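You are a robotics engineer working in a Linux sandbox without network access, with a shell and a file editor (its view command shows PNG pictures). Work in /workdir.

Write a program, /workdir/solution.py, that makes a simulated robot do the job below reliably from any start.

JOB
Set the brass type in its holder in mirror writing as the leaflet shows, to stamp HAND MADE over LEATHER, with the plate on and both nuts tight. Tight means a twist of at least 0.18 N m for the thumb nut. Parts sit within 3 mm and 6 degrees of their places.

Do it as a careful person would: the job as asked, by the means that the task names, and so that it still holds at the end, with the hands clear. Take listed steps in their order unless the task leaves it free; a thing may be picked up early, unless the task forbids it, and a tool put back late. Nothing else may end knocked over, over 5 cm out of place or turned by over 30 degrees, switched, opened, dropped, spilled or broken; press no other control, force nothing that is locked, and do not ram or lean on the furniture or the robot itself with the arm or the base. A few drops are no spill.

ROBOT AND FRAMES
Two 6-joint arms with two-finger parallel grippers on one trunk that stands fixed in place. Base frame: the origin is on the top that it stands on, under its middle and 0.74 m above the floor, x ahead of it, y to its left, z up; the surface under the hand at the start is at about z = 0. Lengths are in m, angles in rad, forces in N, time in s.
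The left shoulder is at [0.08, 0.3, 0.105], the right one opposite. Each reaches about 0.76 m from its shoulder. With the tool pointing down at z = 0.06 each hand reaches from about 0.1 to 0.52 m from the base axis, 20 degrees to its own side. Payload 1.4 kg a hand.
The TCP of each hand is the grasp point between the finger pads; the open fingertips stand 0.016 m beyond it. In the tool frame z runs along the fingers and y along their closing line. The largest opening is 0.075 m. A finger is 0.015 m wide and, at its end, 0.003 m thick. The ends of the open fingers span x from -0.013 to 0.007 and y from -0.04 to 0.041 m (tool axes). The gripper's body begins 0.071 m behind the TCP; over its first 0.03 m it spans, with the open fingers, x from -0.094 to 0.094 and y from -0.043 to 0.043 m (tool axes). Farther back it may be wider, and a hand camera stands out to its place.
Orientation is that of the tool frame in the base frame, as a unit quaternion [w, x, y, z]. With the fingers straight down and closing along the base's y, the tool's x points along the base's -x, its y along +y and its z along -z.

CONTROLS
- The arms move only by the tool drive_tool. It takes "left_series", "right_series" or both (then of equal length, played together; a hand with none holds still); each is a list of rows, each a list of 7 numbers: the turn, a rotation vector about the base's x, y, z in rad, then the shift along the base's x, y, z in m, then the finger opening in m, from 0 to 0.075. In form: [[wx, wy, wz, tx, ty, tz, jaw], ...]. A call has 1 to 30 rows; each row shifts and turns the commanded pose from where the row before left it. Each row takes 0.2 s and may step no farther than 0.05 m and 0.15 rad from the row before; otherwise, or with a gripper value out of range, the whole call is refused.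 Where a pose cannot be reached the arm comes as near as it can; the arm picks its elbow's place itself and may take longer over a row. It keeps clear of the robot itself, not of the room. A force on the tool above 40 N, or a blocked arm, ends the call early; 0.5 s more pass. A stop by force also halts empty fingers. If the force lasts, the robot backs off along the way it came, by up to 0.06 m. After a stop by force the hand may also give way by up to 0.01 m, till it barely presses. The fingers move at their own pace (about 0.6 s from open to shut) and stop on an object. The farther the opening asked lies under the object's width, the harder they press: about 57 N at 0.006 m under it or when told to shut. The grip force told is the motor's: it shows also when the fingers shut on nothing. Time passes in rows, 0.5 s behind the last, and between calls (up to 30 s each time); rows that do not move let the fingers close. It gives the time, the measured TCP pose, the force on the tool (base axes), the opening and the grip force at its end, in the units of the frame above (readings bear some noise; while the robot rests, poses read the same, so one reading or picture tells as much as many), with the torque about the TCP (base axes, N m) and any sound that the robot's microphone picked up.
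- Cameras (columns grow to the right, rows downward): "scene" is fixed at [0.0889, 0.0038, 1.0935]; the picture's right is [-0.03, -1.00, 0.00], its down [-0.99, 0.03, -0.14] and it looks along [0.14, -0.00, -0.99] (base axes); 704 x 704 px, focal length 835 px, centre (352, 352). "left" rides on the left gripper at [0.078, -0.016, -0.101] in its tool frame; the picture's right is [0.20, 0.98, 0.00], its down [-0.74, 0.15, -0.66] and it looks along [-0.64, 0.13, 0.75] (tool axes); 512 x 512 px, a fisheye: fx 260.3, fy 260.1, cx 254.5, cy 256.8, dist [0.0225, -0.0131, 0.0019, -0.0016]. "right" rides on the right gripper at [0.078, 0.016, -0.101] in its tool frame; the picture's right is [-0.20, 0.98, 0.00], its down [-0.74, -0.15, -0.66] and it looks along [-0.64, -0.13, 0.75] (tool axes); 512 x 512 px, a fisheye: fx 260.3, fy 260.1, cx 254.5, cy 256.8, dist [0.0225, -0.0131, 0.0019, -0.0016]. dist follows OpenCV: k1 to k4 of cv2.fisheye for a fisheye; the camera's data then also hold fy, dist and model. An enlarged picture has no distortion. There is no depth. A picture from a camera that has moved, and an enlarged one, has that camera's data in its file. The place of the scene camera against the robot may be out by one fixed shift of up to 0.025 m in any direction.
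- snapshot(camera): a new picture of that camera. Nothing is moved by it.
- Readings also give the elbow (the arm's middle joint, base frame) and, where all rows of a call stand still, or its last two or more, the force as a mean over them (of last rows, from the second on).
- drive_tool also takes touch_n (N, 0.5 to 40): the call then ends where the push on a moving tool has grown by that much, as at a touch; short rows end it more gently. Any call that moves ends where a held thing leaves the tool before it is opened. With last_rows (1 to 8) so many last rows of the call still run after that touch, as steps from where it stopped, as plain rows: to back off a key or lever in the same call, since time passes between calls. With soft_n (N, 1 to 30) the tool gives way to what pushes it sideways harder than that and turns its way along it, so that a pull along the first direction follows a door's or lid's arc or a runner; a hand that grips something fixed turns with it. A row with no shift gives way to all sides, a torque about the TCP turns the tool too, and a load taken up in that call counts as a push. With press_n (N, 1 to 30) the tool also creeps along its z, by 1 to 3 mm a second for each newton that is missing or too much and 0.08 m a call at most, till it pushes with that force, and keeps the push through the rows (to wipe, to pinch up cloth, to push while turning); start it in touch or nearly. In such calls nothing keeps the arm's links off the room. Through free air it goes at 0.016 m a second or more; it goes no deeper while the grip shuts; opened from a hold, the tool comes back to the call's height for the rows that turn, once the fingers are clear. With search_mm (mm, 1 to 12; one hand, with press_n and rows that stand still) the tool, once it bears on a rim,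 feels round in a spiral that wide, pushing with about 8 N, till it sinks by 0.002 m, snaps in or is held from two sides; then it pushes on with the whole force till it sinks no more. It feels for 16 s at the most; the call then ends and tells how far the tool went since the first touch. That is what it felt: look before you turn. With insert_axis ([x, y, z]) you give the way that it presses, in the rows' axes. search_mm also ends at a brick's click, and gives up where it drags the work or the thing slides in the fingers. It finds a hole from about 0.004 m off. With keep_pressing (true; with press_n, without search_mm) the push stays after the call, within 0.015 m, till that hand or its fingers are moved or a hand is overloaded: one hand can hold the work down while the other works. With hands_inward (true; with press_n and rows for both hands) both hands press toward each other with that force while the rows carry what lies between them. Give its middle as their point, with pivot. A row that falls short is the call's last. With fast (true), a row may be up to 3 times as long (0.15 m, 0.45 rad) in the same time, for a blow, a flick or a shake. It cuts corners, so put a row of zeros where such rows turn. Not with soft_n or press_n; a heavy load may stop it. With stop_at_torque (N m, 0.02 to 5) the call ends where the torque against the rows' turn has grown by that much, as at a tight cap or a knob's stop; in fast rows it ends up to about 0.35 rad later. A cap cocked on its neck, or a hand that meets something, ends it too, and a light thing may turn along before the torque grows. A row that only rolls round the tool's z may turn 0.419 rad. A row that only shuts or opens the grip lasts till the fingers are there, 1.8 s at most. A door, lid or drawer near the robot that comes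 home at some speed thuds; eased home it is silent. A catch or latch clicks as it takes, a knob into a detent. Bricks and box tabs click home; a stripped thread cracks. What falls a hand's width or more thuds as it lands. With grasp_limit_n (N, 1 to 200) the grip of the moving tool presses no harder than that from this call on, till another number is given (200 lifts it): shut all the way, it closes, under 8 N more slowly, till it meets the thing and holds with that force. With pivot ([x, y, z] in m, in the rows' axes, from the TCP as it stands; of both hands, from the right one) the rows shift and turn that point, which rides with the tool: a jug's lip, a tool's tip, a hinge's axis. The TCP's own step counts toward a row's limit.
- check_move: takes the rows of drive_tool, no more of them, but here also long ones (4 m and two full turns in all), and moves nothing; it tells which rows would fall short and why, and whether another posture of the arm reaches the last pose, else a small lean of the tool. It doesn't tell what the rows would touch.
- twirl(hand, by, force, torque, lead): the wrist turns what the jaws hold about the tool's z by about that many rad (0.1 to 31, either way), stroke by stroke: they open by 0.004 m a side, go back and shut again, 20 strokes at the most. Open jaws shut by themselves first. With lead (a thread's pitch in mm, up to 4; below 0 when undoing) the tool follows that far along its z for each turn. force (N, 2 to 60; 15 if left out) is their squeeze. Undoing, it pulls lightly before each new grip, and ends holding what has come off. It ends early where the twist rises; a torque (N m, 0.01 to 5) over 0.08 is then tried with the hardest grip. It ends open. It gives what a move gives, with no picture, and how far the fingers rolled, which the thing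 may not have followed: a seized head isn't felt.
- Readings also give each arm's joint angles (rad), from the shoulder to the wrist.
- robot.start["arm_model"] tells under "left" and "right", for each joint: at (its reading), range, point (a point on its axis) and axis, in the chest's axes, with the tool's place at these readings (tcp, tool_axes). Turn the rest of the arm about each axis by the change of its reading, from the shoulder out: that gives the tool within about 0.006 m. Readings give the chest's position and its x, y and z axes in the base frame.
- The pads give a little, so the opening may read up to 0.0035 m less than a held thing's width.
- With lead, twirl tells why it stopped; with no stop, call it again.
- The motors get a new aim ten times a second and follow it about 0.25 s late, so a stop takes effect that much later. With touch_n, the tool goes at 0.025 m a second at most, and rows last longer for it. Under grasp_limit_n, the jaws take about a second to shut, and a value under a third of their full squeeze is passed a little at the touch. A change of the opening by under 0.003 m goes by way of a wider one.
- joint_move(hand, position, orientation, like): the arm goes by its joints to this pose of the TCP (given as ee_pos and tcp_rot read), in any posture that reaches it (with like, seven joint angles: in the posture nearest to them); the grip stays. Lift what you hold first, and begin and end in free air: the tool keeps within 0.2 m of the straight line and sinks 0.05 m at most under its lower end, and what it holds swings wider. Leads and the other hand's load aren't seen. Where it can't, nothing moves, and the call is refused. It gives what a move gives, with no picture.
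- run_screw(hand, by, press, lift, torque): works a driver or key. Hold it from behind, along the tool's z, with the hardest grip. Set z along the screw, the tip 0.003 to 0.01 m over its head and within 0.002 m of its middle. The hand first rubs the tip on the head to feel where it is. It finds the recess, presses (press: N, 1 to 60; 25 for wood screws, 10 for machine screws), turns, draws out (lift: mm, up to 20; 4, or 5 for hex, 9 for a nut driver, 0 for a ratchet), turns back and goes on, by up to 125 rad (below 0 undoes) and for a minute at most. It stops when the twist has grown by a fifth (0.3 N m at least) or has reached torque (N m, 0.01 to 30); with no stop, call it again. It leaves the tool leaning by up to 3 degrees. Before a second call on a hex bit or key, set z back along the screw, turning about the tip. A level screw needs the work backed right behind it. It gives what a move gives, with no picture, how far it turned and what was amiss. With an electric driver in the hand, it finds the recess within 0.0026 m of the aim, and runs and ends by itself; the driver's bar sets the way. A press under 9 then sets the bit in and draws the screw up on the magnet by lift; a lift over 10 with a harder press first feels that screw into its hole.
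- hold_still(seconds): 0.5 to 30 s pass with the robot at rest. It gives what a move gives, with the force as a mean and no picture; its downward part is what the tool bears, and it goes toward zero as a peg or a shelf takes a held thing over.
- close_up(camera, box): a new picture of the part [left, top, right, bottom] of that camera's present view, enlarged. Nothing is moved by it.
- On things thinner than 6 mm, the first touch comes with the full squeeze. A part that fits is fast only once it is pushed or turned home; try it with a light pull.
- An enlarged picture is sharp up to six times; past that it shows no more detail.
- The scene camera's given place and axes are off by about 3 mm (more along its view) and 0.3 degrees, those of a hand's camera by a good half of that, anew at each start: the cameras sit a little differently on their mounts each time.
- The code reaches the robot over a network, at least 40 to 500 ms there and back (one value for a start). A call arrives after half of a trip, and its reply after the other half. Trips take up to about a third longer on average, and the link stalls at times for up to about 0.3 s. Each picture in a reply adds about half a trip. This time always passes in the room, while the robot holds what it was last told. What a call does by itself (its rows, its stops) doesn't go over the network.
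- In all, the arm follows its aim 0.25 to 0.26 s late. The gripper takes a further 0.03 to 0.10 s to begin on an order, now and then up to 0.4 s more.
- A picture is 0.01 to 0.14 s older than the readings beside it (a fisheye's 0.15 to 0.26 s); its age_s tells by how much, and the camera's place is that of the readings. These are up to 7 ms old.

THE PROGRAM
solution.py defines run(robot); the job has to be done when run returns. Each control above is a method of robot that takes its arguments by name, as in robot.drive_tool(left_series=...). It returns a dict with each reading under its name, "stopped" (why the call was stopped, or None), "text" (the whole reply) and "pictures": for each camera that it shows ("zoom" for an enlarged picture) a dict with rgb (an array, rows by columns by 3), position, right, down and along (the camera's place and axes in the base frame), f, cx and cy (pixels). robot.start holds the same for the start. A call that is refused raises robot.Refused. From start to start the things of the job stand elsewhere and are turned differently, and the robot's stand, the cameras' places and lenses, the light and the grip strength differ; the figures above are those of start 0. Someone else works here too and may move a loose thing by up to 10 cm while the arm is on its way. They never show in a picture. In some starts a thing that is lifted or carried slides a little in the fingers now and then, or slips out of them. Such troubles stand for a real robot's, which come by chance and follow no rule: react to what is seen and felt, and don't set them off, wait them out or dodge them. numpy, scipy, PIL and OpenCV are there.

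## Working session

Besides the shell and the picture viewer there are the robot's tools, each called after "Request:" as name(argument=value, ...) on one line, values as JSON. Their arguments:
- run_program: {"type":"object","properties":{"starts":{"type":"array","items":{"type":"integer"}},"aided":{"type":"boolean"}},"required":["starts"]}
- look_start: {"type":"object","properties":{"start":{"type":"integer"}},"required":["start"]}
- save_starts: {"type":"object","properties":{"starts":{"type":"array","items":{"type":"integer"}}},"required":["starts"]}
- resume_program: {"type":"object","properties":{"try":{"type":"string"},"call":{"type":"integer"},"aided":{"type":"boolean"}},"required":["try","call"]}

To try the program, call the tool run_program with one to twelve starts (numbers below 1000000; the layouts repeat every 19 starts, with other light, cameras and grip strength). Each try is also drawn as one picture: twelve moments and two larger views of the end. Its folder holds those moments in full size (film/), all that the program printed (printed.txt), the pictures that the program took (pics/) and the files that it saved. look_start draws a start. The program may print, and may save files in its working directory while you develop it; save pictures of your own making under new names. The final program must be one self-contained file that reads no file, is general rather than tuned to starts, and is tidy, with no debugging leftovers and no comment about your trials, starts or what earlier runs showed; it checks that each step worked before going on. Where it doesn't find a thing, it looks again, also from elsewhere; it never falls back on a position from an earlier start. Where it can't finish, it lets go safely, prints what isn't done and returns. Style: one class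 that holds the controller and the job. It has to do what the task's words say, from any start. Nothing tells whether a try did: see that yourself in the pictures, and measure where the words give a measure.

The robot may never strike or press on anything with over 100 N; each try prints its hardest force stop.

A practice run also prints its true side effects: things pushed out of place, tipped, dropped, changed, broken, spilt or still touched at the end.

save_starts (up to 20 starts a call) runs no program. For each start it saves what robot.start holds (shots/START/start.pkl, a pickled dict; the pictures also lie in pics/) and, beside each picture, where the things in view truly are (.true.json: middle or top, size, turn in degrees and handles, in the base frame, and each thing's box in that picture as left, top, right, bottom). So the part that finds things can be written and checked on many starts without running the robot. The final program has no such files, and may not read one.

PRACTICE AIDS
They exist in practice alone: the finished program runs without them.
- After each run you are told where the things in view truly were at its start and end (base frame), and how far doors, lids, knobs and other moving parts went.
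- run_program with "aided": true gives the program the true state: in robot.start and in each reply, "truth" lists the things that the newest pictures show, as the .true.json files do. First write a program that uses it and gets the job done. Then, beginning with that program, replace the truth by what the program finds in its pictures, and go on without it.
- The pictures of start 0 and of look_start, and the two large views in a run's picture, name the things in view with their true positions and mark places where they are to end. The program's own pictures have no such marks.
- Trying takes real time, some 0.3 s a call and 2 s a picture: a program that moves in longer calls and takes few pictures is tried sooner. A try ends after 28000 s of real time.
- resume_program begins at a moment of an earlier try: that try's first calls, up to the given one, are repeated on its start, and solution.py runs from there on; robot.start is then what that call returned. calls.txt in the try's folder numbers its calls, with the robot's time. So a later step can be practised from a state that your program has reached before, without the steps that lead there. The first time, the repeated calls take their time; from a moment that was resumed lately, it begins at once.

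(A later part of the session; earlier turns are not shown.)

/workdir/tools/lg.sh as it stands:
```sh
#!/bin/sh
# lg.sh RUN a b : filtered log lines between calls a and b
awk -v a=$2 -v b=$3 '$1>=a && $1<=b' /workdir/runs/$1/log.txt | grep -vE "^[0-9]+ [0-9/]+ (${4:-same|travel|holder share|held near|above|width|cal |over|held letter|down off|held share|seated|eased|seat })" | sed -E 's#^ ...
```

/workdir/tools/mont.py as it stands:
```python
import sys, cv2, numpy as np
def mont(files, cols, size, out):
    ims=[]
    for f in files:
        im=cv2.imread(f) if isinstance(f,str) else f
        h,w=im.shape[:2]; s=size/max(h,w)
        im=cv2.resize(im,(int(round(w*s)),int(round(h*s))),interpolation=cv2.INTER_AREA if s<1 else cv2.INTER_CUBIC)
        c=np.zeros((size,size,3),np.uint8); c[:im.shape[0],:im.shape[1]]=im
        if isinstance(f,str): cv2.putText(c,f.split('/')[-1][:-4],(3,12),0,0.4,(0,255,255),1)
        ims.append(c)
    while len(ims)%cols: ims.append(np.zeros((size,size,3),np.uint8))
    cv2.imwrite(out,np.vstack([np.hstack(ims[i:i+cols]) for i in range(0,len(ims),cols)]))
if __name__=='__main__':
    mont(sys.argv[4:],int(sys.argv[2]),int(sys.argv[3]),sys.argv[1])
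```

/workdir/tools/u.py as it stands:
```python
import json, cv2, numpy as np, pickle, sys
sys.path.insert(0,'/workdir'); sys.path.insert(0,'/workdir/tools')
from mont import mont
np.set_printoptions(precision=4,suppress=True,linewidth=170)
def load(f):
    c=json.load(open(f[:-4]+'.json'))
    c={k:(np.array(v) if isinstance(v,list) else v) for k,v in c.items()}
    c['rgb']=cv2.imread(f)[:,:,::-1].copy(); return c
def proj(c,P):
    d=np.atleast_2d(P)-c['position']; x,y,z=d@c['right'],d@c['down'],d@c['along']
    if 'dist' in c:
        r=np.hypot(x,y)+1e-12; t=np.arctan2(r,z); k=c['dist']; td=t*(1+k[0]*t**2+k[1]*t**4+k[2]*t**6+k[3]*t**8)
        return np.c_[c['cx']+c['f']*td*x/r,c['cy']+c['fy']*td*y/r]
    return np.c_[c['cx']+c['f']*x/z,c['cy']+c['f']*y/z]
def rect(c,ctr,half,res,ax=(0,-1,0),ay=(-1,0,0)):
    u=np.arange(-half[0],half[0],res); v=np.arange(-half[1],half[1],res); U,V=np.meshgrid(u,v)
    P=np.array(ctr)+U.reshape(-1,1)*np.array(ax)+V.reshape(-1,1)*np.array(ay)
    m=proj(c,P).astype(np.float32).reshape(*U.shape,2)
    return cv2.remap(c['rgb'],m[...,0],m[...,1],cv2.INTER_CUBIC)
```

View /tmp/m.png

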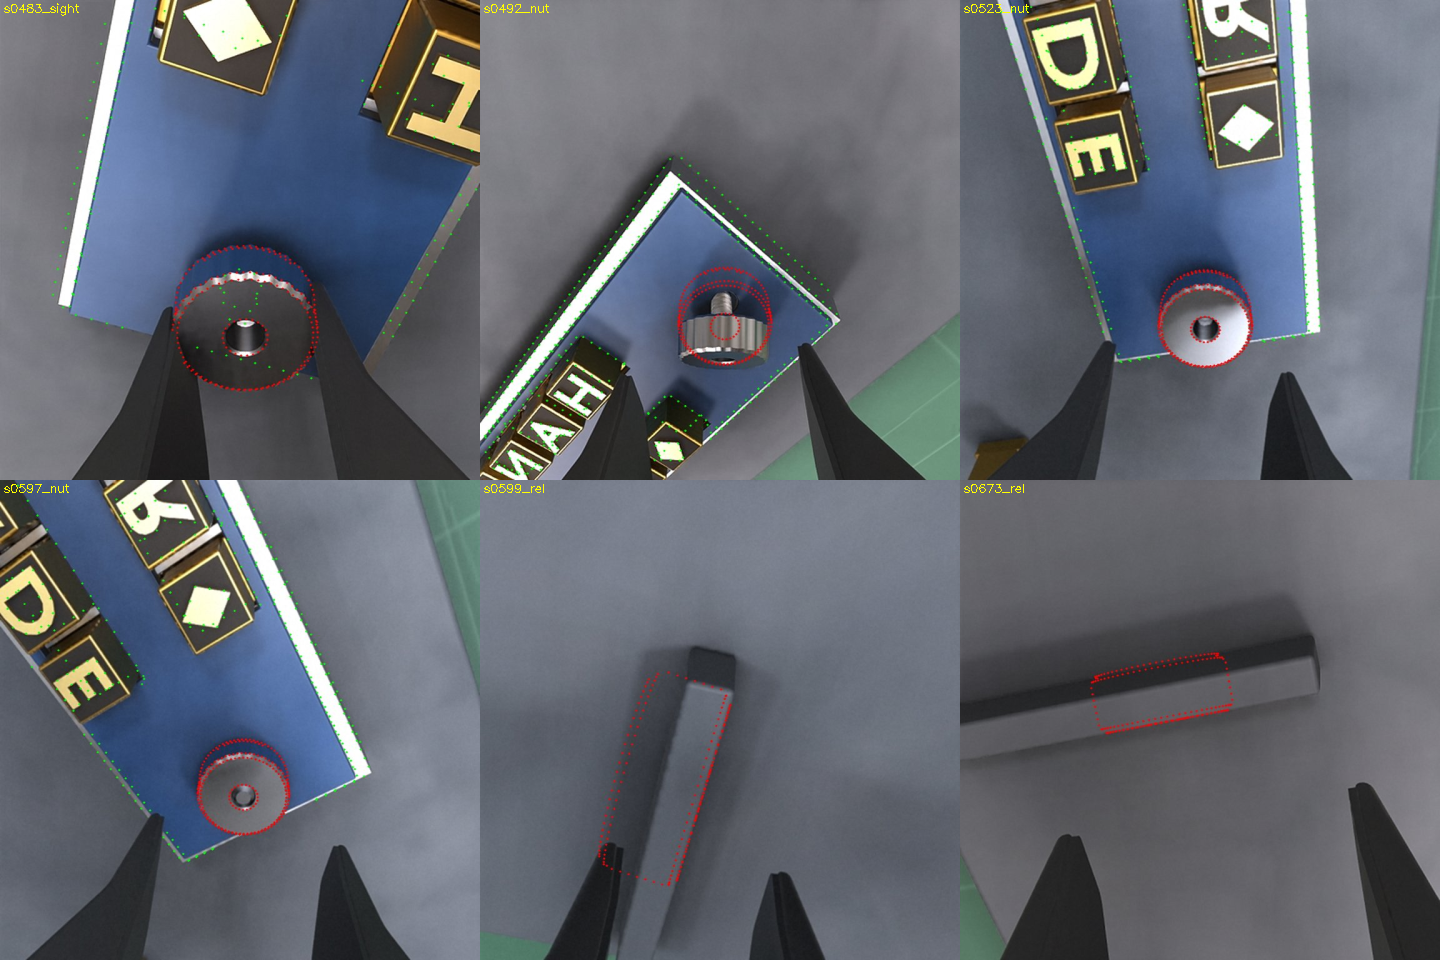

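```bash
cd /workdir && F='same|travel|holder share|held near|above|width|cal |down off|held share|set down|held letter|seated|relocate'; grep -n "TROUBLE" runs/026_start32/log.txt | cut -d: -f2 | cut -c1-100; a=$(grep -m1 "take plate" runs/026_start32/log.txt | cut -d' ' -f1); sh tools/lg.sh 026_start32 $a 2000 "$F|stroke True" 170 | grep -v "plate 0" | head -70
```

```text
44 136/295/60 TROUBLE a piece is not where it was
94 240/500/89 TROUBLE a part slipped out of the fingers
114 285/578/112 TROUBLE a part slipped out of the fingers
227 506/909/151 TROUBLE a part slipped out of the fingers
288 638/1093/182 TROUBLE the fingers did not get round a piece
307 682/1174/209 TROUBLE there is no place for a piece as it is held
329 737/1270/239 TROUBLE the fingers did not get round a piece
347 781/1362/266 TROUBLE the fingers did not get round a piece
444 993/1661/320 TROUBLE a piece is not where it was
478 1079/1831/360 TROUBLE a part slipped out of the fingers
891 2036/3373/446 TROUBLE a nut does not become tight
1059 2431/4019/472 TROUBLE a nut does not become tight
1225 2827/4557/506 TROUBLE a nut does not become tight
1392 3222/5190/535 TROUBLE a nut does not become tight
585 1303 take plate right moves 1 cost 1.35 [ 0.432 -0.017  0.027] tool pitch 29 side -0 head -91
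592 1318 seat None pitch 26 side -2 head -39
596 1324 over [-0.55 -1.14 19.66 -0.44 -0.07  0.2 ] miss 1.64
598 1326 over [ 0.73  0.4  20.89  0.12 -0.12  0.03] miss 0.76
600 1329 pushed [-0.17 -0.14  4.4  -0.23  0.12 -0.1 ]
603 1332 plate share 0.96 [-0.08 -0.16  1.01 -0.53  0.12 -0.08]
605 1342 take nut left moves 1 cost 1.14 [0.259 0.38  0.005] tool pitch 0 side -0 head -149
611 1352 seat (0.122, 0.0) pitch 4 side -3 head -129
615 1360 over [ 2.01 -0.69 11.53 -0.18  0.3   0.04] miss 1.61
617 1363 over [ 3.01 -0.58 13.86 -0.72  0.99  0.16] miss 2.24
619 1366 over [ 2.98 -0.51 11.71 -0.06  0.25  0.2 ] miss 2.34
621 1370 over [ 0.55 -1.11 10.36  0.45  0.1   0.14] miss 1.22
623 1372 pushed [-0.23 -1.75  9.32  0.1  -0.29  0.1 ]
625 1375 over [ 1.31 -0.4  10.47  0.16 -0.12  0.1 ] miss 1.02
627 1377 pushed [1.33 0.92 4.87 0.36 0.03 0.24]
629 1381 stroke left 29
631 1382 nut share 0.85 [ 0.31  1.34  4.05 -1.15  0.65 -0.08]
646 1445 nut share 0.84 [ 0.29  1.22  2.21 -1.1   0.57  0.08]
661 1502 nut share 0.81 [ 0.27  1.2   0.4  -1.    0.36 -0.03]
662 1505 home in [ 0.2 -1.4 -2.8  0.5  0.1 -0.1]
677 1561 nut share 0.76 [ 0.25  0.81 -0.87 -1.61  0.11  0.  ]
678 1564 home in [-0.6 -1.2 -2.6  0.5  0.1 -0.1]
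681 1574 stopped stopped in row 26 (left hand): the torque grew by the amount asked; the commanded pose is now the measured one [-1.0, 0.4, -0.2]
681 1574 stroke False 25 29 24.2 [ 2.3  0.8  1.9 -1.   0.4  1.3] [ 0.01 -0.03  0.02]
685 1582 nut share 0.76 [ 0.23  0.85 -1.49 -1.83  0.2   0.07]
686 1585 home in [ 0.1 -1.2 -4.3  0.6  0.2  0.1]
704 1604 firm True [0.09 0.07 0.11 0.11 0.08 0.16 0.13 0.23 0.22 0.25 0.25 0.3  0.39 0.37 0.44 0.44]
708 1608 nut share 0.79 [ 0.56  0.83 -0.94 -1.54  0.69 -0.01]
710 1618 take nut right moves 2 cost 5.06 [ 0.213 -0.367  0.013] tool pitch -13 side -0 head -180
716 1629 stage 0 [0.288 0.056 0.023] tip 34 pitch 44 side 0 head -60
725 1653 take nut left moves 1 cost 1.78 [0.288 0.057 0.017] tool pitch 0 side -0 head 148
732 1666 seat (-0.122, 0.0) pitch 6 side 1 head 170
736 1672 over [ 0.93 -0.37 11.26  0.68 -0.   -0.2 ] miss 0.78
738 1675 pushed [ 0.82 -0.94  3.73  0.62  0.03 -0.32]
740 1678 stroke left 14
742 1681 nut share 0.80 [ 0.12  0.13 -1.26 -0.75  0.36 -0.11]
757 1716 nut share 0.78 [ 0.03  0.47 -0.92 -0.94  0.39 -0.23]
772 1751 nut share 0.77 [-0.77  0.5  -0.92 -0.96  0.69 -0.11]
787 1787 nut share 0.76 [-0.16  0.44 -0.57 -1.01 -0.01 -0.04]
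802 1822 nut share 0.78 [-0.28  0.87 -1.13 -1.05 -0.04 -0.06]
817 1858 nut share 0.79 [-0.47  0.08 -0.35 -1.42 -0.1   0.13]
832 1894 nut share 0.78 [ 0.23 -0.08 -1.32 -0.73 -0.17 -0.03]
847 1929 nut share 0.81 [-0.35  0.13 -0.79 -0.85  0.13  0.09]
862 1964 nut share 0.77 [-0.06  0.44 -1.06 -0.66  0.18 -0.02]
877 2000 nut share 0.75 [-0.03  0.13 -1.07 -1.05  0.02  0.06]
891 2036 TROUBLE a nut does not become tight
905 2045 survey [] [('B', [0.325, -0.344, 0.024]), ('F', [0.327, -0.248, 0.024]), ('K', [0.396, 0.169, 0.024])]
905 2045 stroke left 14
908 2075 nut share 0.75 [-0.82  0.26 -0.58 -0.81  0.45  0.2 ]
923 2110 nut share 0.79 [-0.15  0.72 -1.05 -0.83  0.12 -0.03]
938 2146 nut share 0.77 [-0.12  0.75 -0.74 -1.21  0.11  0.01]
953 2182 nut share 0.77 [ 0.27  0.56 -0.75 -1.02  0.16  0.06]
968 2217 nut share 0.79 [ 0.05  0.4  -0.27 -1.34  0.12 -0.18]
969 2220 home in [-0.2 -2.8 -2.2  0.3  0.2  0.5]
984 2253 nut share 0.81 [-0.19  0.52 -0.67 -1.02  0.28 -0.07]
985 2256 home in [ 1.5 -1.9 -2.1  0.   0.3  0.6]
1000 2290 nut share 0.74 [-0.62  0.52 -1.11 -0.94  0.23  0.22]
1015 2326 nut share 0.75 [-0.12 -0.3  -0.81 -0.9   0.36  0.24]
1030 2361 nut share 0.79 [-0.28  0.43 -1.38 -1.02  0.1  -0.09]
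1045 2396 nut share 0.80 [ 0.24  0.05 -0.75 -1.21  0.17 -0.12]
1059 2431 TROUBLE a nut does not become tight
1072 2439 survey [] [('B', [0.325, -0.344, 0.024]), ('F', [0.327, -0.248, 0.024]), ('K', [0.396, 0.169, 0.024])]
1072 2439 stroke left 14
1075 2474 nut share 0.78 [-0.42  0.27 -0.74 -1.07  0.19  0.12]
1090 2509 nut share 0.82 [-0.59  0.5  -1.01 -0.88  0.2  -0.13]
1105 2544 nut share 0.77 [-0.15  0.01 -1.18 -0.61 -0.16  0.05]
1120 2579 nut share 0.80 [-0.43  0.3  -1.07 -0.66  0.24  0.03]
1135 2615 nut share 0.78 [-0.49  0.57 -0.43 -1.27  0.16  0.01]
1150 2650 nut share 0.81 [-0.4   0.71 -0.86 -1.29  0.03  0.01]
1151 2653 home in [ 0.4 -2.2 -1.8  0.2  0.1  0.2]
```

```bash
cd /workdir && R=runs/026_start32; python3 tools/mont.py /tmp/m.png 3 480 $R/s0736_sight.jpg $R/s0738_sight.jpg $R/s0742_nut.jpg $R/s0802_nut.jpg $R/s1150_nut.jpg $R/s0708_nut.jpg; sh tools/lg.sh 026_start32 740 760 'xx' 130;  F='same|travel|holder share|held near|above|width|cal |down off|held share|set down|held letter|seated|relocate'; a=$(grep -m1 "take plate" runs/026_start34/log.txt | cut -d' ' -f1); sh tools/lg.sh 026_start34 $a 2000 "$F|stroke True|home in" 150 | grep -v "plate 0" | head -70
```

```text
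740 1678 stroke left 14
740 1678 travel left 5 least 0.017 0
742 1681 holder share 0.85 343 [-0.68 -0.94 -2.25  0.43  1.06 -0.12]
742 1681 nut share 0.80 [ 0.12  0.13 -1.26 -0.75  0.36 -0.11]
745 1689 stroke True 13 14 24.5 [ 0.9  0.7 -0.2 -0.1  0.2 -0.3] [0.07 0.   0.01]
749 1699 stroke True 13 14 24.8 [-0.8  1.  -0.2 -0.   0.  -0.3] [-0.03 -0.02  0.01]
753 1710 stroke True 13 14 24.2 [-0.1  0.9 -0.5 -0.3  0.2 -0.2] [0.04 0.   0.  ]
757 1716 holder share 0.82 345 [ 0.11  1.28 -1.26  0.09  0.66  0.34]
757 1716 nut share 0.78 [ 0.03  0.47 -0.92 -0.94  0.39 -0.23]
760 1725 stroke True 13 14 23.2 [ 0.4 -0.5 -0.9  0.1  0.1  0.2] [0.03 0.02 0.02]
383 756 take plate left moves 1 cost 1.00 [ 0.365 -0.053  0.027] tool pitch 29 side 0 head 90
389 768 TROUBLE there is no place for a plate as it is held
407 785 holder [0.88, 0.5, 0.46, 0.43, 0.43, 0.45, 0.4, 0.37, 0.43, 0.44, 0.19, 0.18, 0.23, 0.22, 0.28, 0.29]
407 785 survey [] [('B', [0.264, -0.382, 0.024]), ('F', [0.265, -0.286, 0.024]), ('K', [0.326, 0.132, 0.024]), ('nut', [0.268, -0.23, 0.017]), ('nut',
419 856 take plate right moves 1 cost 1.56 [ 0.366 -0.053  0.027] tool pitch 21 side 0 head -90
426 869 seat None pitch 21 side -0 head -88
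430 875 over [-0.98  0.4  19.98 -0.12  0.28  0.24] miss 1.13
432 877 over [ 0.87  1.07 20.18  0.26  0.17 -0.05] miss 1.20
434 879 over [ 0.8   0.59 20.77 -0.02 -0.11 -0.06] miss 0.84
436 882 pushed [ 1.9  -0.22  4.38 -0.53 -0.12 -0.31]
439 886 plate share 0.94 [-0.28  0.05  0.65  0.42  0.13 -0.07]
439 886 take nut right moves 1 cost 0.64 [ 0.268 -0.23   0.017] tool pitch 0 side -0 head -150
445 896 seat (-0.122, 0.0) pitch 1 side 0 head -119
449 901 over [-0.21 -0.26 12.1  -0.28  0.29 -0.03] miss 0.37
451 904 pushed [-0.2  -0.28  8.89 -0.35  0.42 -0.04]
453 907 over [ 0.26 -0.3  11.2   0.18 -0.15 -0.11] miss 0.41
455 909 pushed [ 0.04 -0.51  8.9   0.26 -0.21 -0.1 ]
457 912 over [ 1.79  1.36 11.79  0.11  0.1  -0.1 ] miss 0.90
459 914 pushed [ 0.94  0.73  4.98  0.11  0.2  -0.14]
461 917 stroke right 30
463 922 nut share 0.92 [ 0.69  0.63  5.22 -0.81  0.54  0.25]
481 980 nut share 0.91 [ 0.32  0.56  3.58 -1.03  0.82 -0.02]
499 1039 nut share 0.89 [ 0.18  0.43  1.93 -1.12  0.37 -0.1 ]
517 1095 nut share 0.86 [ 0.11  0.33  0.17 -1.03  0.02 -0.07]
520 1105 stopped stopped in row 21 (right hand): the torque grew by the amount asked; the commanded pose is now the measured one [-0.4, -0.9, 0.4]
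520 1105 stroke False 19 30 23.4 [ 1.8 -0.3  0.3  0.2  0.6  3.4] [ 0.    0.02 -0.02]
524 1112 nut share 0.90 [ 0.15  0.39 -0.4  -1.12 -0.24 -0.19]
545 1135 firm True [0.12 0.1  0.13 0.24 0.26 0.29 0.31 0.29 0.26 0.22 0.17 0.2  0.07 0.09 0.14 0.31 0.4  0.38 0.41]
549 1138 nut share 0.82 [ 0.1   0.25 -0.83 -0.83  0.42 -0.18]
549 1138 take nut right moves 3 cost 6.39 [0.422 0.143 0.013] tool pitch 37 side 16 head -163
553 1164 take nut left moves 2 cost 3.90 [0.427 0.145 0.014] tool pitch 21 side 0 head 179
559 1178 stage 0 [0.222 0.148 0.022] tip 25 pitch 40 side -0 head 90
566 1189 take nut left moves 1 cost 1.07 [0.223 0.148 0.017] tool pitch 0 side 0 head 57
572 1198 seat (0.122, 0.0) pitch -0 side -0 head -149
576 1208 over [-0.28  0.88 13.09  0.63 -0.58  0.23] miss 0.97
578 1210 pushed [ 0.14 -0.52  5.07  0.57 -0.89 -0.04]
580 1214 stroke left 11
582 1216 nut share 0.82 [ 0.58  0.08  5.05 -0.21  0.49  0.15]
597 1247 nut share 0.83 [ 0.67  0.11  4.18 -0.18  0.36  0.14]
612 1279 nut share 0.84 [ 0.76 -0.02  3.4  -0.29  0.3  -0.  ]
627 1312 nut share 0.82 [ 0.95 -0.01  2.3  -0.04  0.17  0.1 ]
642 1345 nut share 0.87 [0.78 0.03 2.04 0.22 0.74 0.17]
657 1378 nut share 0.85 [0.7  0.1  1.72 0.04 0.74 0.12]
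672 1411 nut share 0.82 [ 0.86  0.02  0.82 -0.4   0.13  0.04]
687 1444 nut share 0.80 [0.58 0.18 0.87 0.   0.69 0.15]
702 1478 nut share 0.83 [0.48 0.35 0.43 0.31 0.6  0.29]
717 1511 nut share 0.82 [ 0.53  0.26 -0.43 -0.33  0.52  0.08]
724 1530 stopped stopped in row 10 (left hand): the torque grew by the amount asked; the commanded pose is now the measured one [0.3, 0.2, 0.5]
724 1530 stroke False 9 11 24.3 [ 0.8  0.3 -0.5 -0.6  0.8 -2.5] [0.   0.01 0.03]
727 1535 TROUBLE a nut does not become tight
741 1544 survey [] [('B', [0.264, -0.382, 0.024]), ('F', [0.265, -0.286, 0.024]), ('K', [0.326, 0.132, 0.024])]
741 1544 stroke left 12
744 1582 nut share 0.75 [-0.6   0.54 -2.03 -0.45 -0.96  0.04]
747 1590 stopped stopped in row 8 (left hand): the torque grew by the amount asked; the commanded pose is now the measured one [0.0, 0.0, 0.2]
747 1590 stroke False 6 12 23.8 [ 0.1 -0.4 -0.4 -0.   0.   1.2] [0.03 0.07 0.07]
751 1594 nut share 0.79 [-0.89  0.55 -2.7  -0.45 -1.23  0.03]
764 1609 firm True [0.13 0.16 0.31 0.16 0.31 0.28 0.26 0.35 0.34 0.45 0.37]
768 1613 nut share 0.75 [-0.55  0.59 -0.65 -0.72 -1.26 -0.03]
```

View /tmp/m.png

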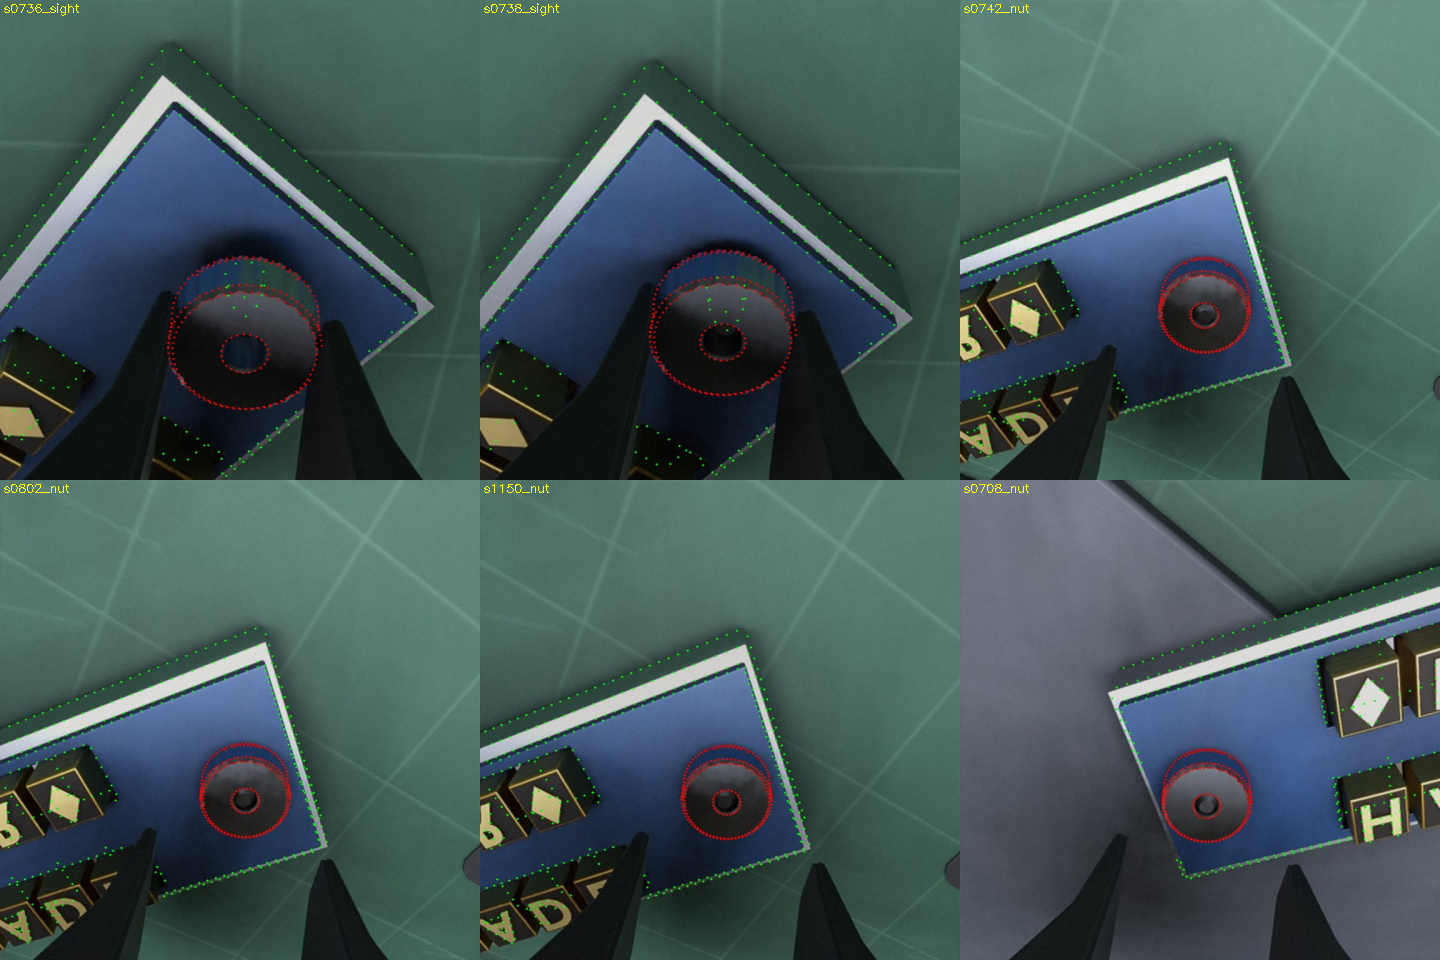

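```bash
cd /workdir && F='same|travel|holder share|held near|above|width|cal |down off|held share|set down|held letter|seated . share [01].[6-9]|seat |over|eased|plate'; grep -n "TROUBLE" runs/026_start26/log.txt | cut -d: -f2 | cut -c1-100; sh tools/lg.sh 026_start26 330 480 "$F" 170 | grep -vE "relocate (.) \1 score 1"; ls runs/026_start26 | grep -E "bad.jpg|sweep.jpg" | tr '\n' ' '
```

```text
55 219/405/84 TROUBLE a piece is not where it was
82 285/521/109 TROUBLE a piece is not home in its pocket
112 378/673/152 TROUBLE a piece is not home in its pocket
325 882/1397/240 TROUBLE the fingers did not get round a piece
376 1021/1609/296 TROUBLE no grip on a piece is settled on
499 1296/2091/391 TROUBLE the holder is not where it was
543 1393/2272/444 TROUBLE a piece does not go into its pocket
570 1464/2400/492 TROUBLE the holder is not where it was
615 1562/2566/544 TROUBLE a piece does not go into its pocket
338 889 holder [0.45, 0.45, 0.52, 0.53, 0.55, 0.51, 0.74, 0.54, 0.47, 0.5, 0.46, 0.44, 0.46, 0.43, 0.28, 0.31]
338 889 survey [] [('piece', [0.203, -0.28, 0.009]), ('H', [0.189, -0.301, 0.012]), ('D', [0.251, 0.341, 0.024]), ('B', [0.339, -0.329, 0.024]), ('piece', [0.522, -0.12, 
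338 889 take D left moves 2 cost 2.73 [0.251 0.341 0.024] tool pitch 0 side -1 head -113
344 934 stage 0 [0.294 0.202 0.024] tip 0 pitch 7 side 0 head 60
352 950 take D left moves 1 cost 0.88 [0.293 0.202 0.025] tool pitch 14 side 0 head -120
368 995 take H right moves 2 cost 5.94 [ 0.189 -0.301  0.012] tool pitch -24 side 0 head -137
370 1002 take H right moves 2 cost 4.25 [ 0.189 -0.304  0.013] tool pitch -29 side -0 head 132
372 1008 take H right moves 2 cost 5.36 [ 0.188 -0.302  0.013] tool pitch -24 side -0 head -139
374 1014 take H right moves 2 cost 4.28 [ 0.189 -0.304  0.013] tool pitch -29 side 0 head 132
376 1021 TROUBLE no grip on a piece is settled on
389 1028 holder [0.73, 0.71, 0.45, 0.45, 0.5, 0.5, 0.45, 0.43, 0.42, 0.45, 0.55, 0.55, 0.4, 0.43, 0.41, 0.43]
389 1028 survey [] [('piece', [0.203, -0.28, 0.009]), ('H', [0.189, -0.301, 0.012]), ('B', [0.339, -0.329, 0.024]), ('piece', [0.522, -0.12, 0.008]), ('F', [0.339, -0.233
389 1028 take H right moves 2 cost 5.92 [ 0.189 -0.301  0.012] tool pitch -24 side 0 head -137
391 1068 take H right moves 2 cost 4.58 [ 0.189 -0.303  0.013] tool pitch 21 side -0 head 132
397 1083 stage 0 [ 0.303 -0.118  0.024] tip 0 pitch 20 side 0 head 180
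404 1094 take H right moves 1 cost 0.87 [ 0.303 -0.118  0.025] tool pitch 29 side -1 head -90
410 1106 stage 0 [ 0.303 -0.118  0.024] tip 0 pitch 34 side 0 head -180
417 1118 take H right moves 1 cost 0.92 [ 0.301 -0.118  0.025] tool pitch 29 side -0 head 180
430 1143 take piece right moves 3 cost 6.70 [ 0.203 -0.28   0.009] tool pitch 0 side -7 head -106
432 1151 relocate None None score 0.88 [ 1.1  1.6 -1.3 -0.2  0.1  0.5] 
436 1159 stage 2 [ 0.413 -0.198  0.021] tip 0 pitch 1 side -7 head -120
443 1171 relocate None None score 0.94 [-0.2  2.2  0.2  0.2  0.8  0.6] 
443 1171 take piece right moves 2 cost 3.28 [ 0.414 -0.197  0.021] tool pitch 44 side -1 head 151
445 1178 relocate None E score 0.87 [  0.8  -2.1  -3.   -2.3  11.6 178.6] 
445 1178 take piece right moves 3 cost 4.85 [ 0.522 -0.12   0.008] tool pitch 29 side -0 head 179
447 1192 relocate None None score 0.94 [-0.4 -0.7  4.1  1.   0.1  0.3] 
448 1197 home in [-1.3  0.7 -3.7  0.2 -0.2 -0.2]
452 1201 stage 1 [ 0.334 -0.018  0.02 ] tip 0 pitch 29 side 0 head -90
459 1215 relocate None None score 0.95 [ 0.7  0.8 -0.7  0.   0.7  0.2] 
461 1226 take piece left moves 2 cost 3.53 [ 0.333 -0.02   0.02 ] tool pitch 44 side -0 head 90
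464 1235 relocate None A score 0.99 [ -1.2   0.7  -2.4  -1.6   0.5 179.5] 
468 1241 stage 0 [ 0.334 -0.018  0.026] tip 18 pitch -27 side -0 head -120
475 1254 relocate A A score 0.95 [ 7.7 -1.3  0.2  0.1 -0.2  1.1] 
475 1254 take A left moves 1 cost 1.07 [ 0.339 -0.012  0.025] tool pitch 7 side -0 head 61
s0044_sweep.jpg s0048_sweep.jpg s0050_sweep.jpg s0053_sweep.jpg s0082_seatedbad.jpg s0098_sweep.jpg s0112_seatedbad.jpg s0128_sweep.jpg s0499_holderbad.jpg s0570_holderbad.jpg 
```

```bash
cd /workdir && F='same|travel|holder share|held near|above|width|cal |down off|held share|set down|held letter|plate'; sh tools/lg.sh 026_start26 40 130 "$F" 150 | grep -vE "survey|holder \["; R=runs/026_start26; python3 tools/mont.py /tmp/m.png 3 480 $R/s0053_sweep.jpg $R/s0082_seatedbad.jpg $R/s0098_sweep.jpg $R/s0112_seatedbad.jpg $R/s0128_sweep.jpg $R/s0499_holderbad.jpg
```

```text
40 131 calibrated [1 1 1 1 1 1 1 1 1 1 1] [ -3.  -5.  -1.  15.  14.   9.  10.   0.  -1.   8.  -7.  -4. -11.  -3.   1.  -0.   1.  -1.  -0.   0.   1.]
40 131 holder votes 2.76 of 5
44 152 sweep [0.439 0.077] []
48 170 sweep [0.189 0.252] [('*', False, [0.204, 0.34, 0.013]), ('*', False, [0.219, 0.292, 0.013])]
50 177 sweep [ 0.513 -0.124] []
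53 189 askew piece [0.282 0.059 0.   ] 0.53
53 189 askew piece [0.244 0.073 0.   ] 0.42
53 189 askew piece [ 0.262 -0.031  0.   ] 0.67
53 189 sweep [0.264 0.027] [('piece', True, [0.254, -0.025, 0.029])]
53 189 take piece right moves 3 cost 5.30 [ 0.254 -0.025  0.029] tool pitch 7 side 12 head -111
55 219 relocate None None score -0.14  
55 219 TROUBLE a piece is not where it was
69 234 take A left moves 1 cost 0.91 [0.369 0.345 0.024] tool pitch 21 side -0 head 177
71 265 relocate A A score 1.12 [-2.5 -2.1 -0.8  0.1 -0.1 -0.8] 
75 271 seat (0.056999999999999995, 0.017) pitch 11 side 7 head 69
78 279 over [ 0.5 -1.7 12.8] (-1, -1) 0.0127
79 282 eased [-0.  -0.2 -0.6]
82 285 seated A share 0.87 [ 1.95  0.71  0.01 -0.29 -0.13 -0.24] 0.97 A 0.97
82 285 TROUBLE a piece is not home in its pocket
98 332 askew piece [ 0.217 -0.035  0.   ] 0.49
98 332 askew piece [ 0.253 -0.021  0.   ] 0.65
98 332 sweep [ 0.239 -0.023] [('piece', True, [0.255, -0.037, 0.057])]
98 332 take A right moves 1 cost 0.74 [ 0.398 -0.331  0.024] tool pitch 14 side 0 head 139
101 358 relocate A A score 1.14 [ 3.2 -0.6  2.1  0.1 -1.  -0.2] 
105 364 seat (-0.038, 0.017) pitch 9 side -7 head -108
108 371 over [ 1.3 -1.8 11.8] (1, -1) 0.0121
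109 375 eased [ 4.3 -3.2  4.1]
112 378 seated A share 0.34 [-0.01 -0.38  0.    0.06  0.06  0.19] 0.12 F 0.49
112 378 TROUBLE a piece is not home in its pocket
128 421 askew piece [0.232 0.018 0.   ] 0.78
128 421 sweep [ 0.214 -0.048] [('A', True, [0.224, 0.007, 0.026])]
128 421 take A right moves 1 cost 2.38 [0.224 0.007 0.026] tool pitch 0 side -5 head -108
130 436 relocate A A score 0.85 [-3.2 -2.1  3.3 -3.2 -0.6 -1.7] ASKEW
```

View /tmp/m.png

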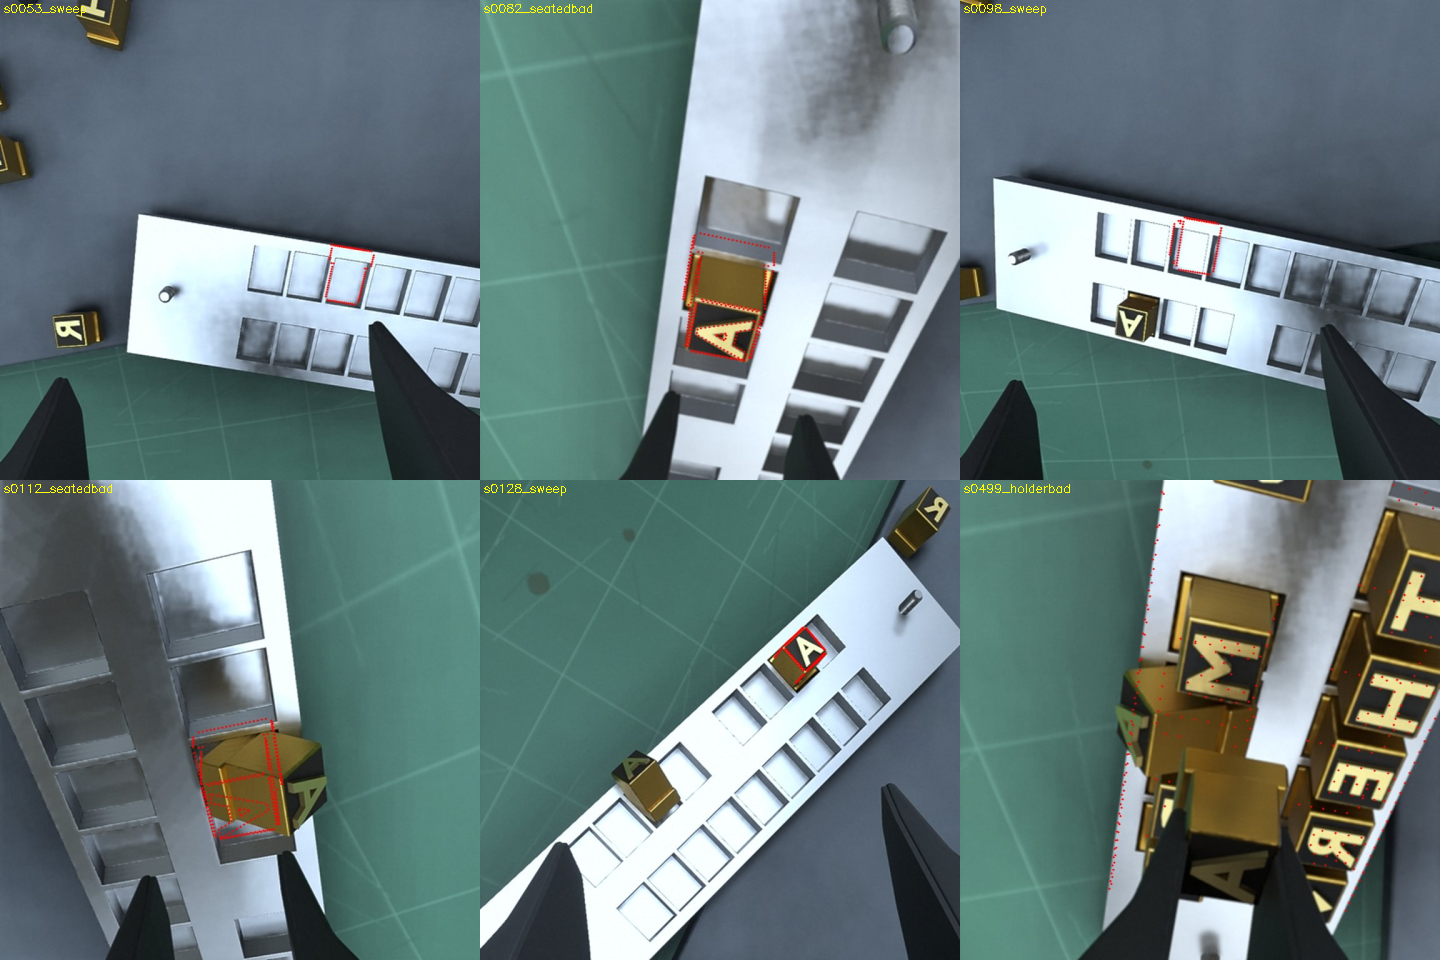

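```bash
cd /workdir && cat tools/lib.py | head -70; cat tools/jobat.py; cat src/c_vision.py
```

```text
import os; os.environ['OMP_NUM_THREADS']='1'; os.environ['OPENBLAS_NUM_THREADS']='1'
import glob, sys, pickle, json, time
sys.path.insert(0,'/workdir/tools')
from mont import mont
from u import load
_src=''.join(open(_f).read() for _f in ['/workdir/src/head.py']+sorted(glob.glob('/workdir/src/[a-z]_*.py')))
_f='/tmp/cat_src.py'; open(_f,'w').write(_src); exec(compile(_src,_f,'exec'))
def quatR(q): return Rotation.from_quat([q[1],q[2],q[3],q[0]]).as_matrix()
def draw(view,shape,T,size=400,pad=1.3,im=None,col=(0,255,0)):
    P,_,_=seen_edges(view,shape,T); P=P if len(P) else shape.points; uv=pixels(view,apply(T,P)); ok=in_view(view,uv)
    if ok.any(): uv=uv[ok]
    c=(uv.min(0)+uv.max(0))/2; h=max((uv.max(0)-uv.min(0)).max()/2*pad,10); s=size/(2*h)
    M=np.array([[s,0,size/2-s*c[0]],[0,s,size/2-s*c[1]]]); im=cv2.warpAffine(np.ascontiguousarray(view.rgb[:,:,::-1]),M,(size,size),flags=cv2.INTER_CUBIC)
    im=(255*(im/255.)**0.75).astype(np.uint8)
    for p in uv@M[:,:2].T+M[:,2]: cv2.circle(im,tuple(np.round(p*8).astype(int)),7,(0,0,255),-1,cv2.LINE_AA,3)
    return im
def label(im,t): cv2.putText(im,str(t),(3,im.shape[0]-6),0,.45,(0,255,255),1); return im
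def closed(o,z): return at_height(np.r_[o,o[:1]],z)

np.set_printoptions(precision=4,suppress=True,linewidth=170)
def scenes(): return dict(sorted({int(f.split('start')[1].split('/')[0]):f for f in glob.glob('/workdir/runs/00[78]_start*/log.pkl')}.items()))
MMDEG=np.array([1e3]*3+[180/np.pi]*3); VERB=[0]
def note(*a):
    if VERB[0]: print(*a,flush=True)
def shot(*a): pass
def tool_note(T): return 'pitch %.0f side %.0f head %.0f'%(np.degrees(math.atan2(-T[2,0],-T[2,2])),np.degrees(math.asin(T[2,1])),np.degrees(math.atan2(T[1,0],T[0,0])))
def loadv(f):
    d,Ts=pickle.load(open(f,'rb')); v=Record(**d); v.smooth=cv2.GaussianBlur(v.rgb.astype(np.float32),(0,0),0.7); return v,Ts
def crop(v,p,half,size,items=(),gamma=.55):
    """camera-fixed crop round world point p; half in m"""
    c=pixels(v,np.array([p]))[0]; s=size/(2*half/pixel_size(v,p)); M=np.array([[s,0,size/2-s*c[0]],[0,s,size/2-s*c[1]]])
    im=cv2.warpAffine(np.ascontiguousarray(v.rgb[:,:,::-1]),M,(size,size),flags=cv2.INTER_CUBIC); im=(255*(im/255.)**gamma).astype(np.uint8)
    for (shape,T),col in zip(items,[(0,0,255),(0,255,0)]*9):
        P,_,ex=seen_edges(v,shape,T)
        for q,e in zip(pixels(v,apply(T,P))@M[:,:2].T+M[:,2],ex): cv2.circle(im,tuple(np.round(q*8).astype(int)),8,col if e==1 else (255,255,0),-1,cv2.LINE_AA,3)
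    return im
exec(open('/workdir/tools/lib.py').read())
exec(open('/workdir/dev/notes.py').read().split('KINDS=')[1].join(['KINDS=','']).split('_step=')[0])
import base64
DEV=Record()
def job_at(f):
    job=TypeSetter.__new__(TypeSetter); job.arms=[Record(held=None),Record(held=None)]; job.random=np.random.default_rng(0); job.doubted=[]; job.shunned=[]; restore(job,base64.b64encode(open(f,'rb').read())); return job
# ---------------------------------------------------------------- fitting models to pictures

def view_of(picture):
    """A picture with its camera; the camera's pose is the one that was read until it is corrected."""
    u, _, vt = np.linalg.svd(np.c_[picture["right"], picture["down"], picture["along"]])
    rgb, read = np.asarray(picture["rgb"]), pose(u @ vt, picture["position"])
    return Record(rgb=rgb, smooth=cv2.GaussianBlur(rgb.astype(np.float32), (0, 0), 0.7), size=np.array(rgb.shape[1::-1]),
                  read=read, pose=read, blockers=[], decoys=[], dist=picture.get("dist"),
                  focal=np.array([picture["f"], picture.get("fy", picture["f"])]),
                  centre=np.array([picture["cx"], picture["cy"]]) - 0.5)


def pixels(view, points):
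    points = (points - view.pose[:3, 3]) @ view.pose[:3, :3]
    xy, z = points[..., :2], points[..., 2:]
    if view.dist is None:
        return view.centre + view.focal * xy / np.maximum(z, 1e-3)
    r = np.linalg.norm(xy, axis=-1, keepdims=True) + 1e-12
    t = np.arctan2(r, z)
    return view.centre + view.focal * xy / r * t * np.polyval([*view.dist[::-1], 1], np.minimum(t, 1.3) ** 2)


def in_view(view, uv, border=4):
    return ((uv > border) & (uv < view.size - border)).all(-1)


def in_sight(view, points, border=4):
    return in_view(view, pixels(view, points), border) & ~hidden(view.blockers, points, view.pose[:3, 3])


def covered(view, solids, points):
    """Which points are in line with one of the solids, before or behind it."""
    return hidden(solids, 2 * points - view.pose[:3, 3], view.pose[:3, 3])


def pixel_size(view, point):
    """The width of a pixel at this point, in metres."""
    return (point - view.pose[:3, 3]) @ view.pose[:3, 2] / view.focal[0]


def along_ray(view, point, z):
    """Where the ray through the point has the height z."""
    eye = view.pose[:3, 3]
    return eye + (point - eye) * (z - eye[2]) / (point[2] - eye[2])


def in_frame(view, T):
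    """The view with the world moved by T."""
    return changed(view, pose=T @ view.pose, blockers=placed(T, view.blockers))


def sample(image, uv):
    uv = uv.astype(np.float32)
    return cv2.remap(image, uv[..., 0], uv[..., 1], cv2.INTER_LINEAR, borderMode=cv2.BORDER_REPLICATE)


def flatten(view, plane, low, high, cell, masks=()):
    """The picture laid out on a plane's x (columns) and y (rows), and which cells it shows past these solids."""
    x, y = np.meshgrid(np.arange(low[0], high[0], cell), np.arange(low[1], high[1], cell))
    points = apply(plane, np.dstack([x, y, 0 * x]))
    uv, masked = pixels(view, points), hidden(masks, points.reshape(-1, 3), view.pose[:3, 3]).reshape(x.shape)
    blur = 0.4 * cell / max(pixel_size(view, apply(plane, [x.mean(), y.mean(), 0])), cell / 20)
    image = cv2.GaussianBlur(view.smooth, (0, 0), blur) if blur > 0.6 else view.smooth
    return sample(image, uv), in_view(view, uv, 1) & ~masked


def seen_edges(view, shape, T):
    """The model's edge points in sight, their directions, and how exactly each can be placed."""
    eye, bulge = apply(inv(T), view.pose[:3, 3]), shape.bulge
    across = unit(np.cross(shape.along, eye - shape.points))
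    outward = (across * unit(bulge)).sum(1, keepdims=True)
    outline = abs(outward) > 0.7
    exact = (abs(outward[:, 0]) > 0.9) | ~bulge.any(1)      # beside a face seen edge-on, metal mirrors what is behind
    radius = np.linalg.norm(bulge, axis=1, keepdims=True)
    points = shape.points + outline * (radius * np.sign(outward) * across - bulge) + shape.aside * across
    seen = ~hidden(shape.cores, points, eye) & (abs((unit(eye - points) * shape.along).sum(1)) < 0.97)
    seen &= ~shape.drawn | (unit(eye - points)[:, 2] > 0.2)
    for k, shaft in enumerate(shape.shafts):
        sunk = shape.shaft_of == k
        p = points[sunk]
        seen[sunk] = distance([shaft], p + (eye - p) * p[:, 2:] / (p[:, 2:] - eye[2])) < -0.0003
    seen[seen] = in_sight(view, apply(T, points[seen]))
    return points[seen], shape.along[seen], np.where(exact[seen], 1.0, 0.1)


def edge_maps(image, shown):
    """For eight directions, how clearly an edge runs that way at each cell (0 to 1)."""
    root = np.sqrt(image + 10)
    gx, gy = (cv2.Sobel(root, cv2.CV_32F, *d) / 4 for d in ((1, 0), (0, 1)))
    xx, xy, yy = (gx * gx).sum(2), (gx * gy).sum(2), (gy * gy).sum(2)
    shown = cv2.erode(shown.astype(np.uint8), np.ones((3, 3)))
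    maps = []
    for a in np.arange(8) * np.pi / 8:
        lead = np.maximum(math.cos(2 * a) * (yy - xx) - 2 * math.sin(2 * a) * xy, 0)
        maps.append(cv2.GaussianBlur(shown * (lead / (xx + yy + 0.12)) ** 2, (0, 0), 0.8))
    return np.array(maps, np.float32)


def search(view, shape, poses, reach, cell, keep=4, most=120, alone=0.0, masks=()):
    """Slides each pose by up to reach, level with the first; gives the best few as (score, pose).

    With alone, a place scores by how much better it fits than those that far from it.
    """
    level, eye = shift(z=poses[0][2, 3]), view.pose[:3, 3]

    def drop(p):
        return (p + (eye - p) * (p[:, 2:] - level[2, 3]) / np.minimum(p[:, 2:] - eye[2], -0.01))[:, :2]

    drawn = []
    for T in poses:
        points, along, _ = seen_edges(view, shape, T)
        if len(points) >= 12:
            pick = np.linspace(0, len(points) - 1, min(most, len(points))).astype(int)
            p = drop(apply(T, points[pick]))
            d = drop(apply(T, points[pick] + 1e-4 * along[pick])) - p
            drawn.append((T, p, np.round(np.arctan2(d[:, 1], d[:, 0]) * 8 / np.pi).astype(int) % 8))
    if not drawn:
        return []
    n = int(reach / cell)
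    spots = np.vstack([p for _, p, _ in drawn])
    low, high = spots.min(0) - n * cell, spots.max(0) + (n + 2) * cell
    if (high - low).max() > 1500 * cell:
        return []
    maps, found = edge_maps(*flatten(view, level, low, high, cell, masks)), []
    for T, p, directions in drawn:
        scores = np.zeros((2 * n + 1, 2 * n + 1), np.float32)
        for direction, (i, j) in zip(directions, np.round((p - low) / cell).astype(int)):
            scores += maps[direction, j - n:j + n + 1, i - n:i + n + 1]
        stretch = (eye[2] - T[2, 3]) / (eye[2] - level[2, 3]) * cell
        if alone:
            m = round(alone / cell)
            wide = np.pad(cv2.dilate(scores, np.ones((3, 3))), m, "edge")
            scores -= np.max([wide[j:j + 2 * n + 1, i:i + 2 * n + 1]
                              for i, j in np.round(ring(m, 24, (m, m))).astype(int)], axis=0)
        _, score, _, (i, j) = cv2.minMaxLoc(scores)
        found.append((score / len(p), shift((i - n) * stretch, (j - n) * stretch) @ T))
    best, some = [], shape.points[::9]
    for score, T in sorted(found, key=lambda f: -f[0]):
        if len(best) < keep and all(abs(apply(T, some) - apply(B, some)).max() > 5 * cell for _, B in best):
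            best.append((score, T))
    return best


def measure_edges(view, T, points, along, exact, width):
    """For each point: how far off the nearest edge lies (m), how clear and exact it is, and how a twist moves it."""
    if not len(points):
        return np.zeros(0), np.zeros(0), np.zeros(0), np.zeros((0, 6))
    uv = pixels(view, apply(T, points))
    slope = np.stack([pixels(view, apply(T, points + 1e-6 * e)) - uv for e in np.eye(3)], 2) * 1e6
    tangent = unit(np.einsum("nij,nj->ni", slope, along))
    normal = tangent[:, ::-1] * [-1, 1]
    pull = np.einsum("ni,nij->nj", normal, slope)
    size = pixel_size(view, apply(T, points.mean(0)))
    sigma = max(width / size, 1.0)
    step = max(0.5, sigma / 5)
    s = np.arange(-14, 15) * step
    line = uv[:, None] + s[:, None] * normal[:, None]
    profile = sum(sample(view.smooth, line + k * step * tangent[:, None]) for k in (-3, -1, 1, 3)) / 4
    rise = np.linalg.norm(profile[:, 2:] - profile[:, :-2], axis=2)
    strength = rise[:, 1:-1] / np.sqrt(profile[:, 2:-2].max(2) + 10)
    peak = (rise[:, 1:-1] >= rise[:, :-2]) & (rise[:, 1:-1] > rise[:, 2:])
    clear = peak * strength ** 2 / (strength ** 2 + 0.5 ** 2)
    k, n = (clear * np.exp(-0.5 * (s[2:-2] / sigma) ** 2)).argmax(1), np.arange(len(uv))
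    a, b, c = rise[n, k], rise[n, k + 1], rise[n, k + 2]
    offset = s[k + 2] + step * np.clip(0.5 * (a - c) / np.minimum(a - 2 * b + c, -1e-6), -1, 1)
    return offset * size, clear[n, k], exact, np.c_[pull, np.cross(points, pull)] * size


def refine(views, shape, T, prior, width, expected=None):
    """Draws the model on to the edges in the views, from up to about width away.

    prior is the covariance of the pose round expected. Gives the pose, its covariance
    and the share of the model's edges that were found.
    """
    expected = T if expected is None else expected
    fine = max(0.00018, min(pixel_size(v, T[:3, 3]) for v in views))
    widths, stiffness = np.geomspace(max(width, fine), fine, 5), np.linalg.inv(prior)
    for w in [widths[0], *widths, fine]:
        offset, clear, exact, J = map(np.concatenate,
                                      zip(*(measure_edges(v, T, *seen_edges(v, shape, T), w) for v in views)))
        if len(offset) < 12:
            return Record(pose=T, cov=prior, share=0.0, count=0)
        x, away = np.zeros(6), twist_of(inv(T) @ expected)
        for _ in range(4):
            trust = clear * (exact if w < 0.0005 else 1) / (1 + ((offset - J @ x) / (0.7 * w)) ** 2) ** 2 / w ** 2
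            information = J.T @ (J * trust[:, None]) + stiffness
            x = np.linalg.solve(information, J.T @ (trust * offset) + stiffness @ away)
        T = T @ twist(x)
    found = (abs(offset - J @ x) < 1.2 * fine + 0.0003 * (1 - exact)) * np.minimum(clear / 0.3, 1)
    return Record(pose=T, cov=np.linalg.inv(information), share=float(found.mean()), count=len(offset))


def best_of(fits):
    return max(fits, key=lambda fit: fit.share, default=Record(share=0.0))


def upright_spread(T, metres, degrees):
    """A covariance given along the world's axes, for a part with the pose T."""
    A = adjoint(pose(T[:3, :3].T))
    return A @ spread(metres, degrees) @ A.T


def sighted_spread(view, T, across, along, degrees):
    """A covariance given across and along the line of sight, for a part with the pose T."""
    A = adjoint(pose(T[:3, :3].T @ swing(UP, unit(view.pose[:3, 3] - T[:3, 3]))))
    return A @ spread((across, across, along), degrees) @ A.T
```

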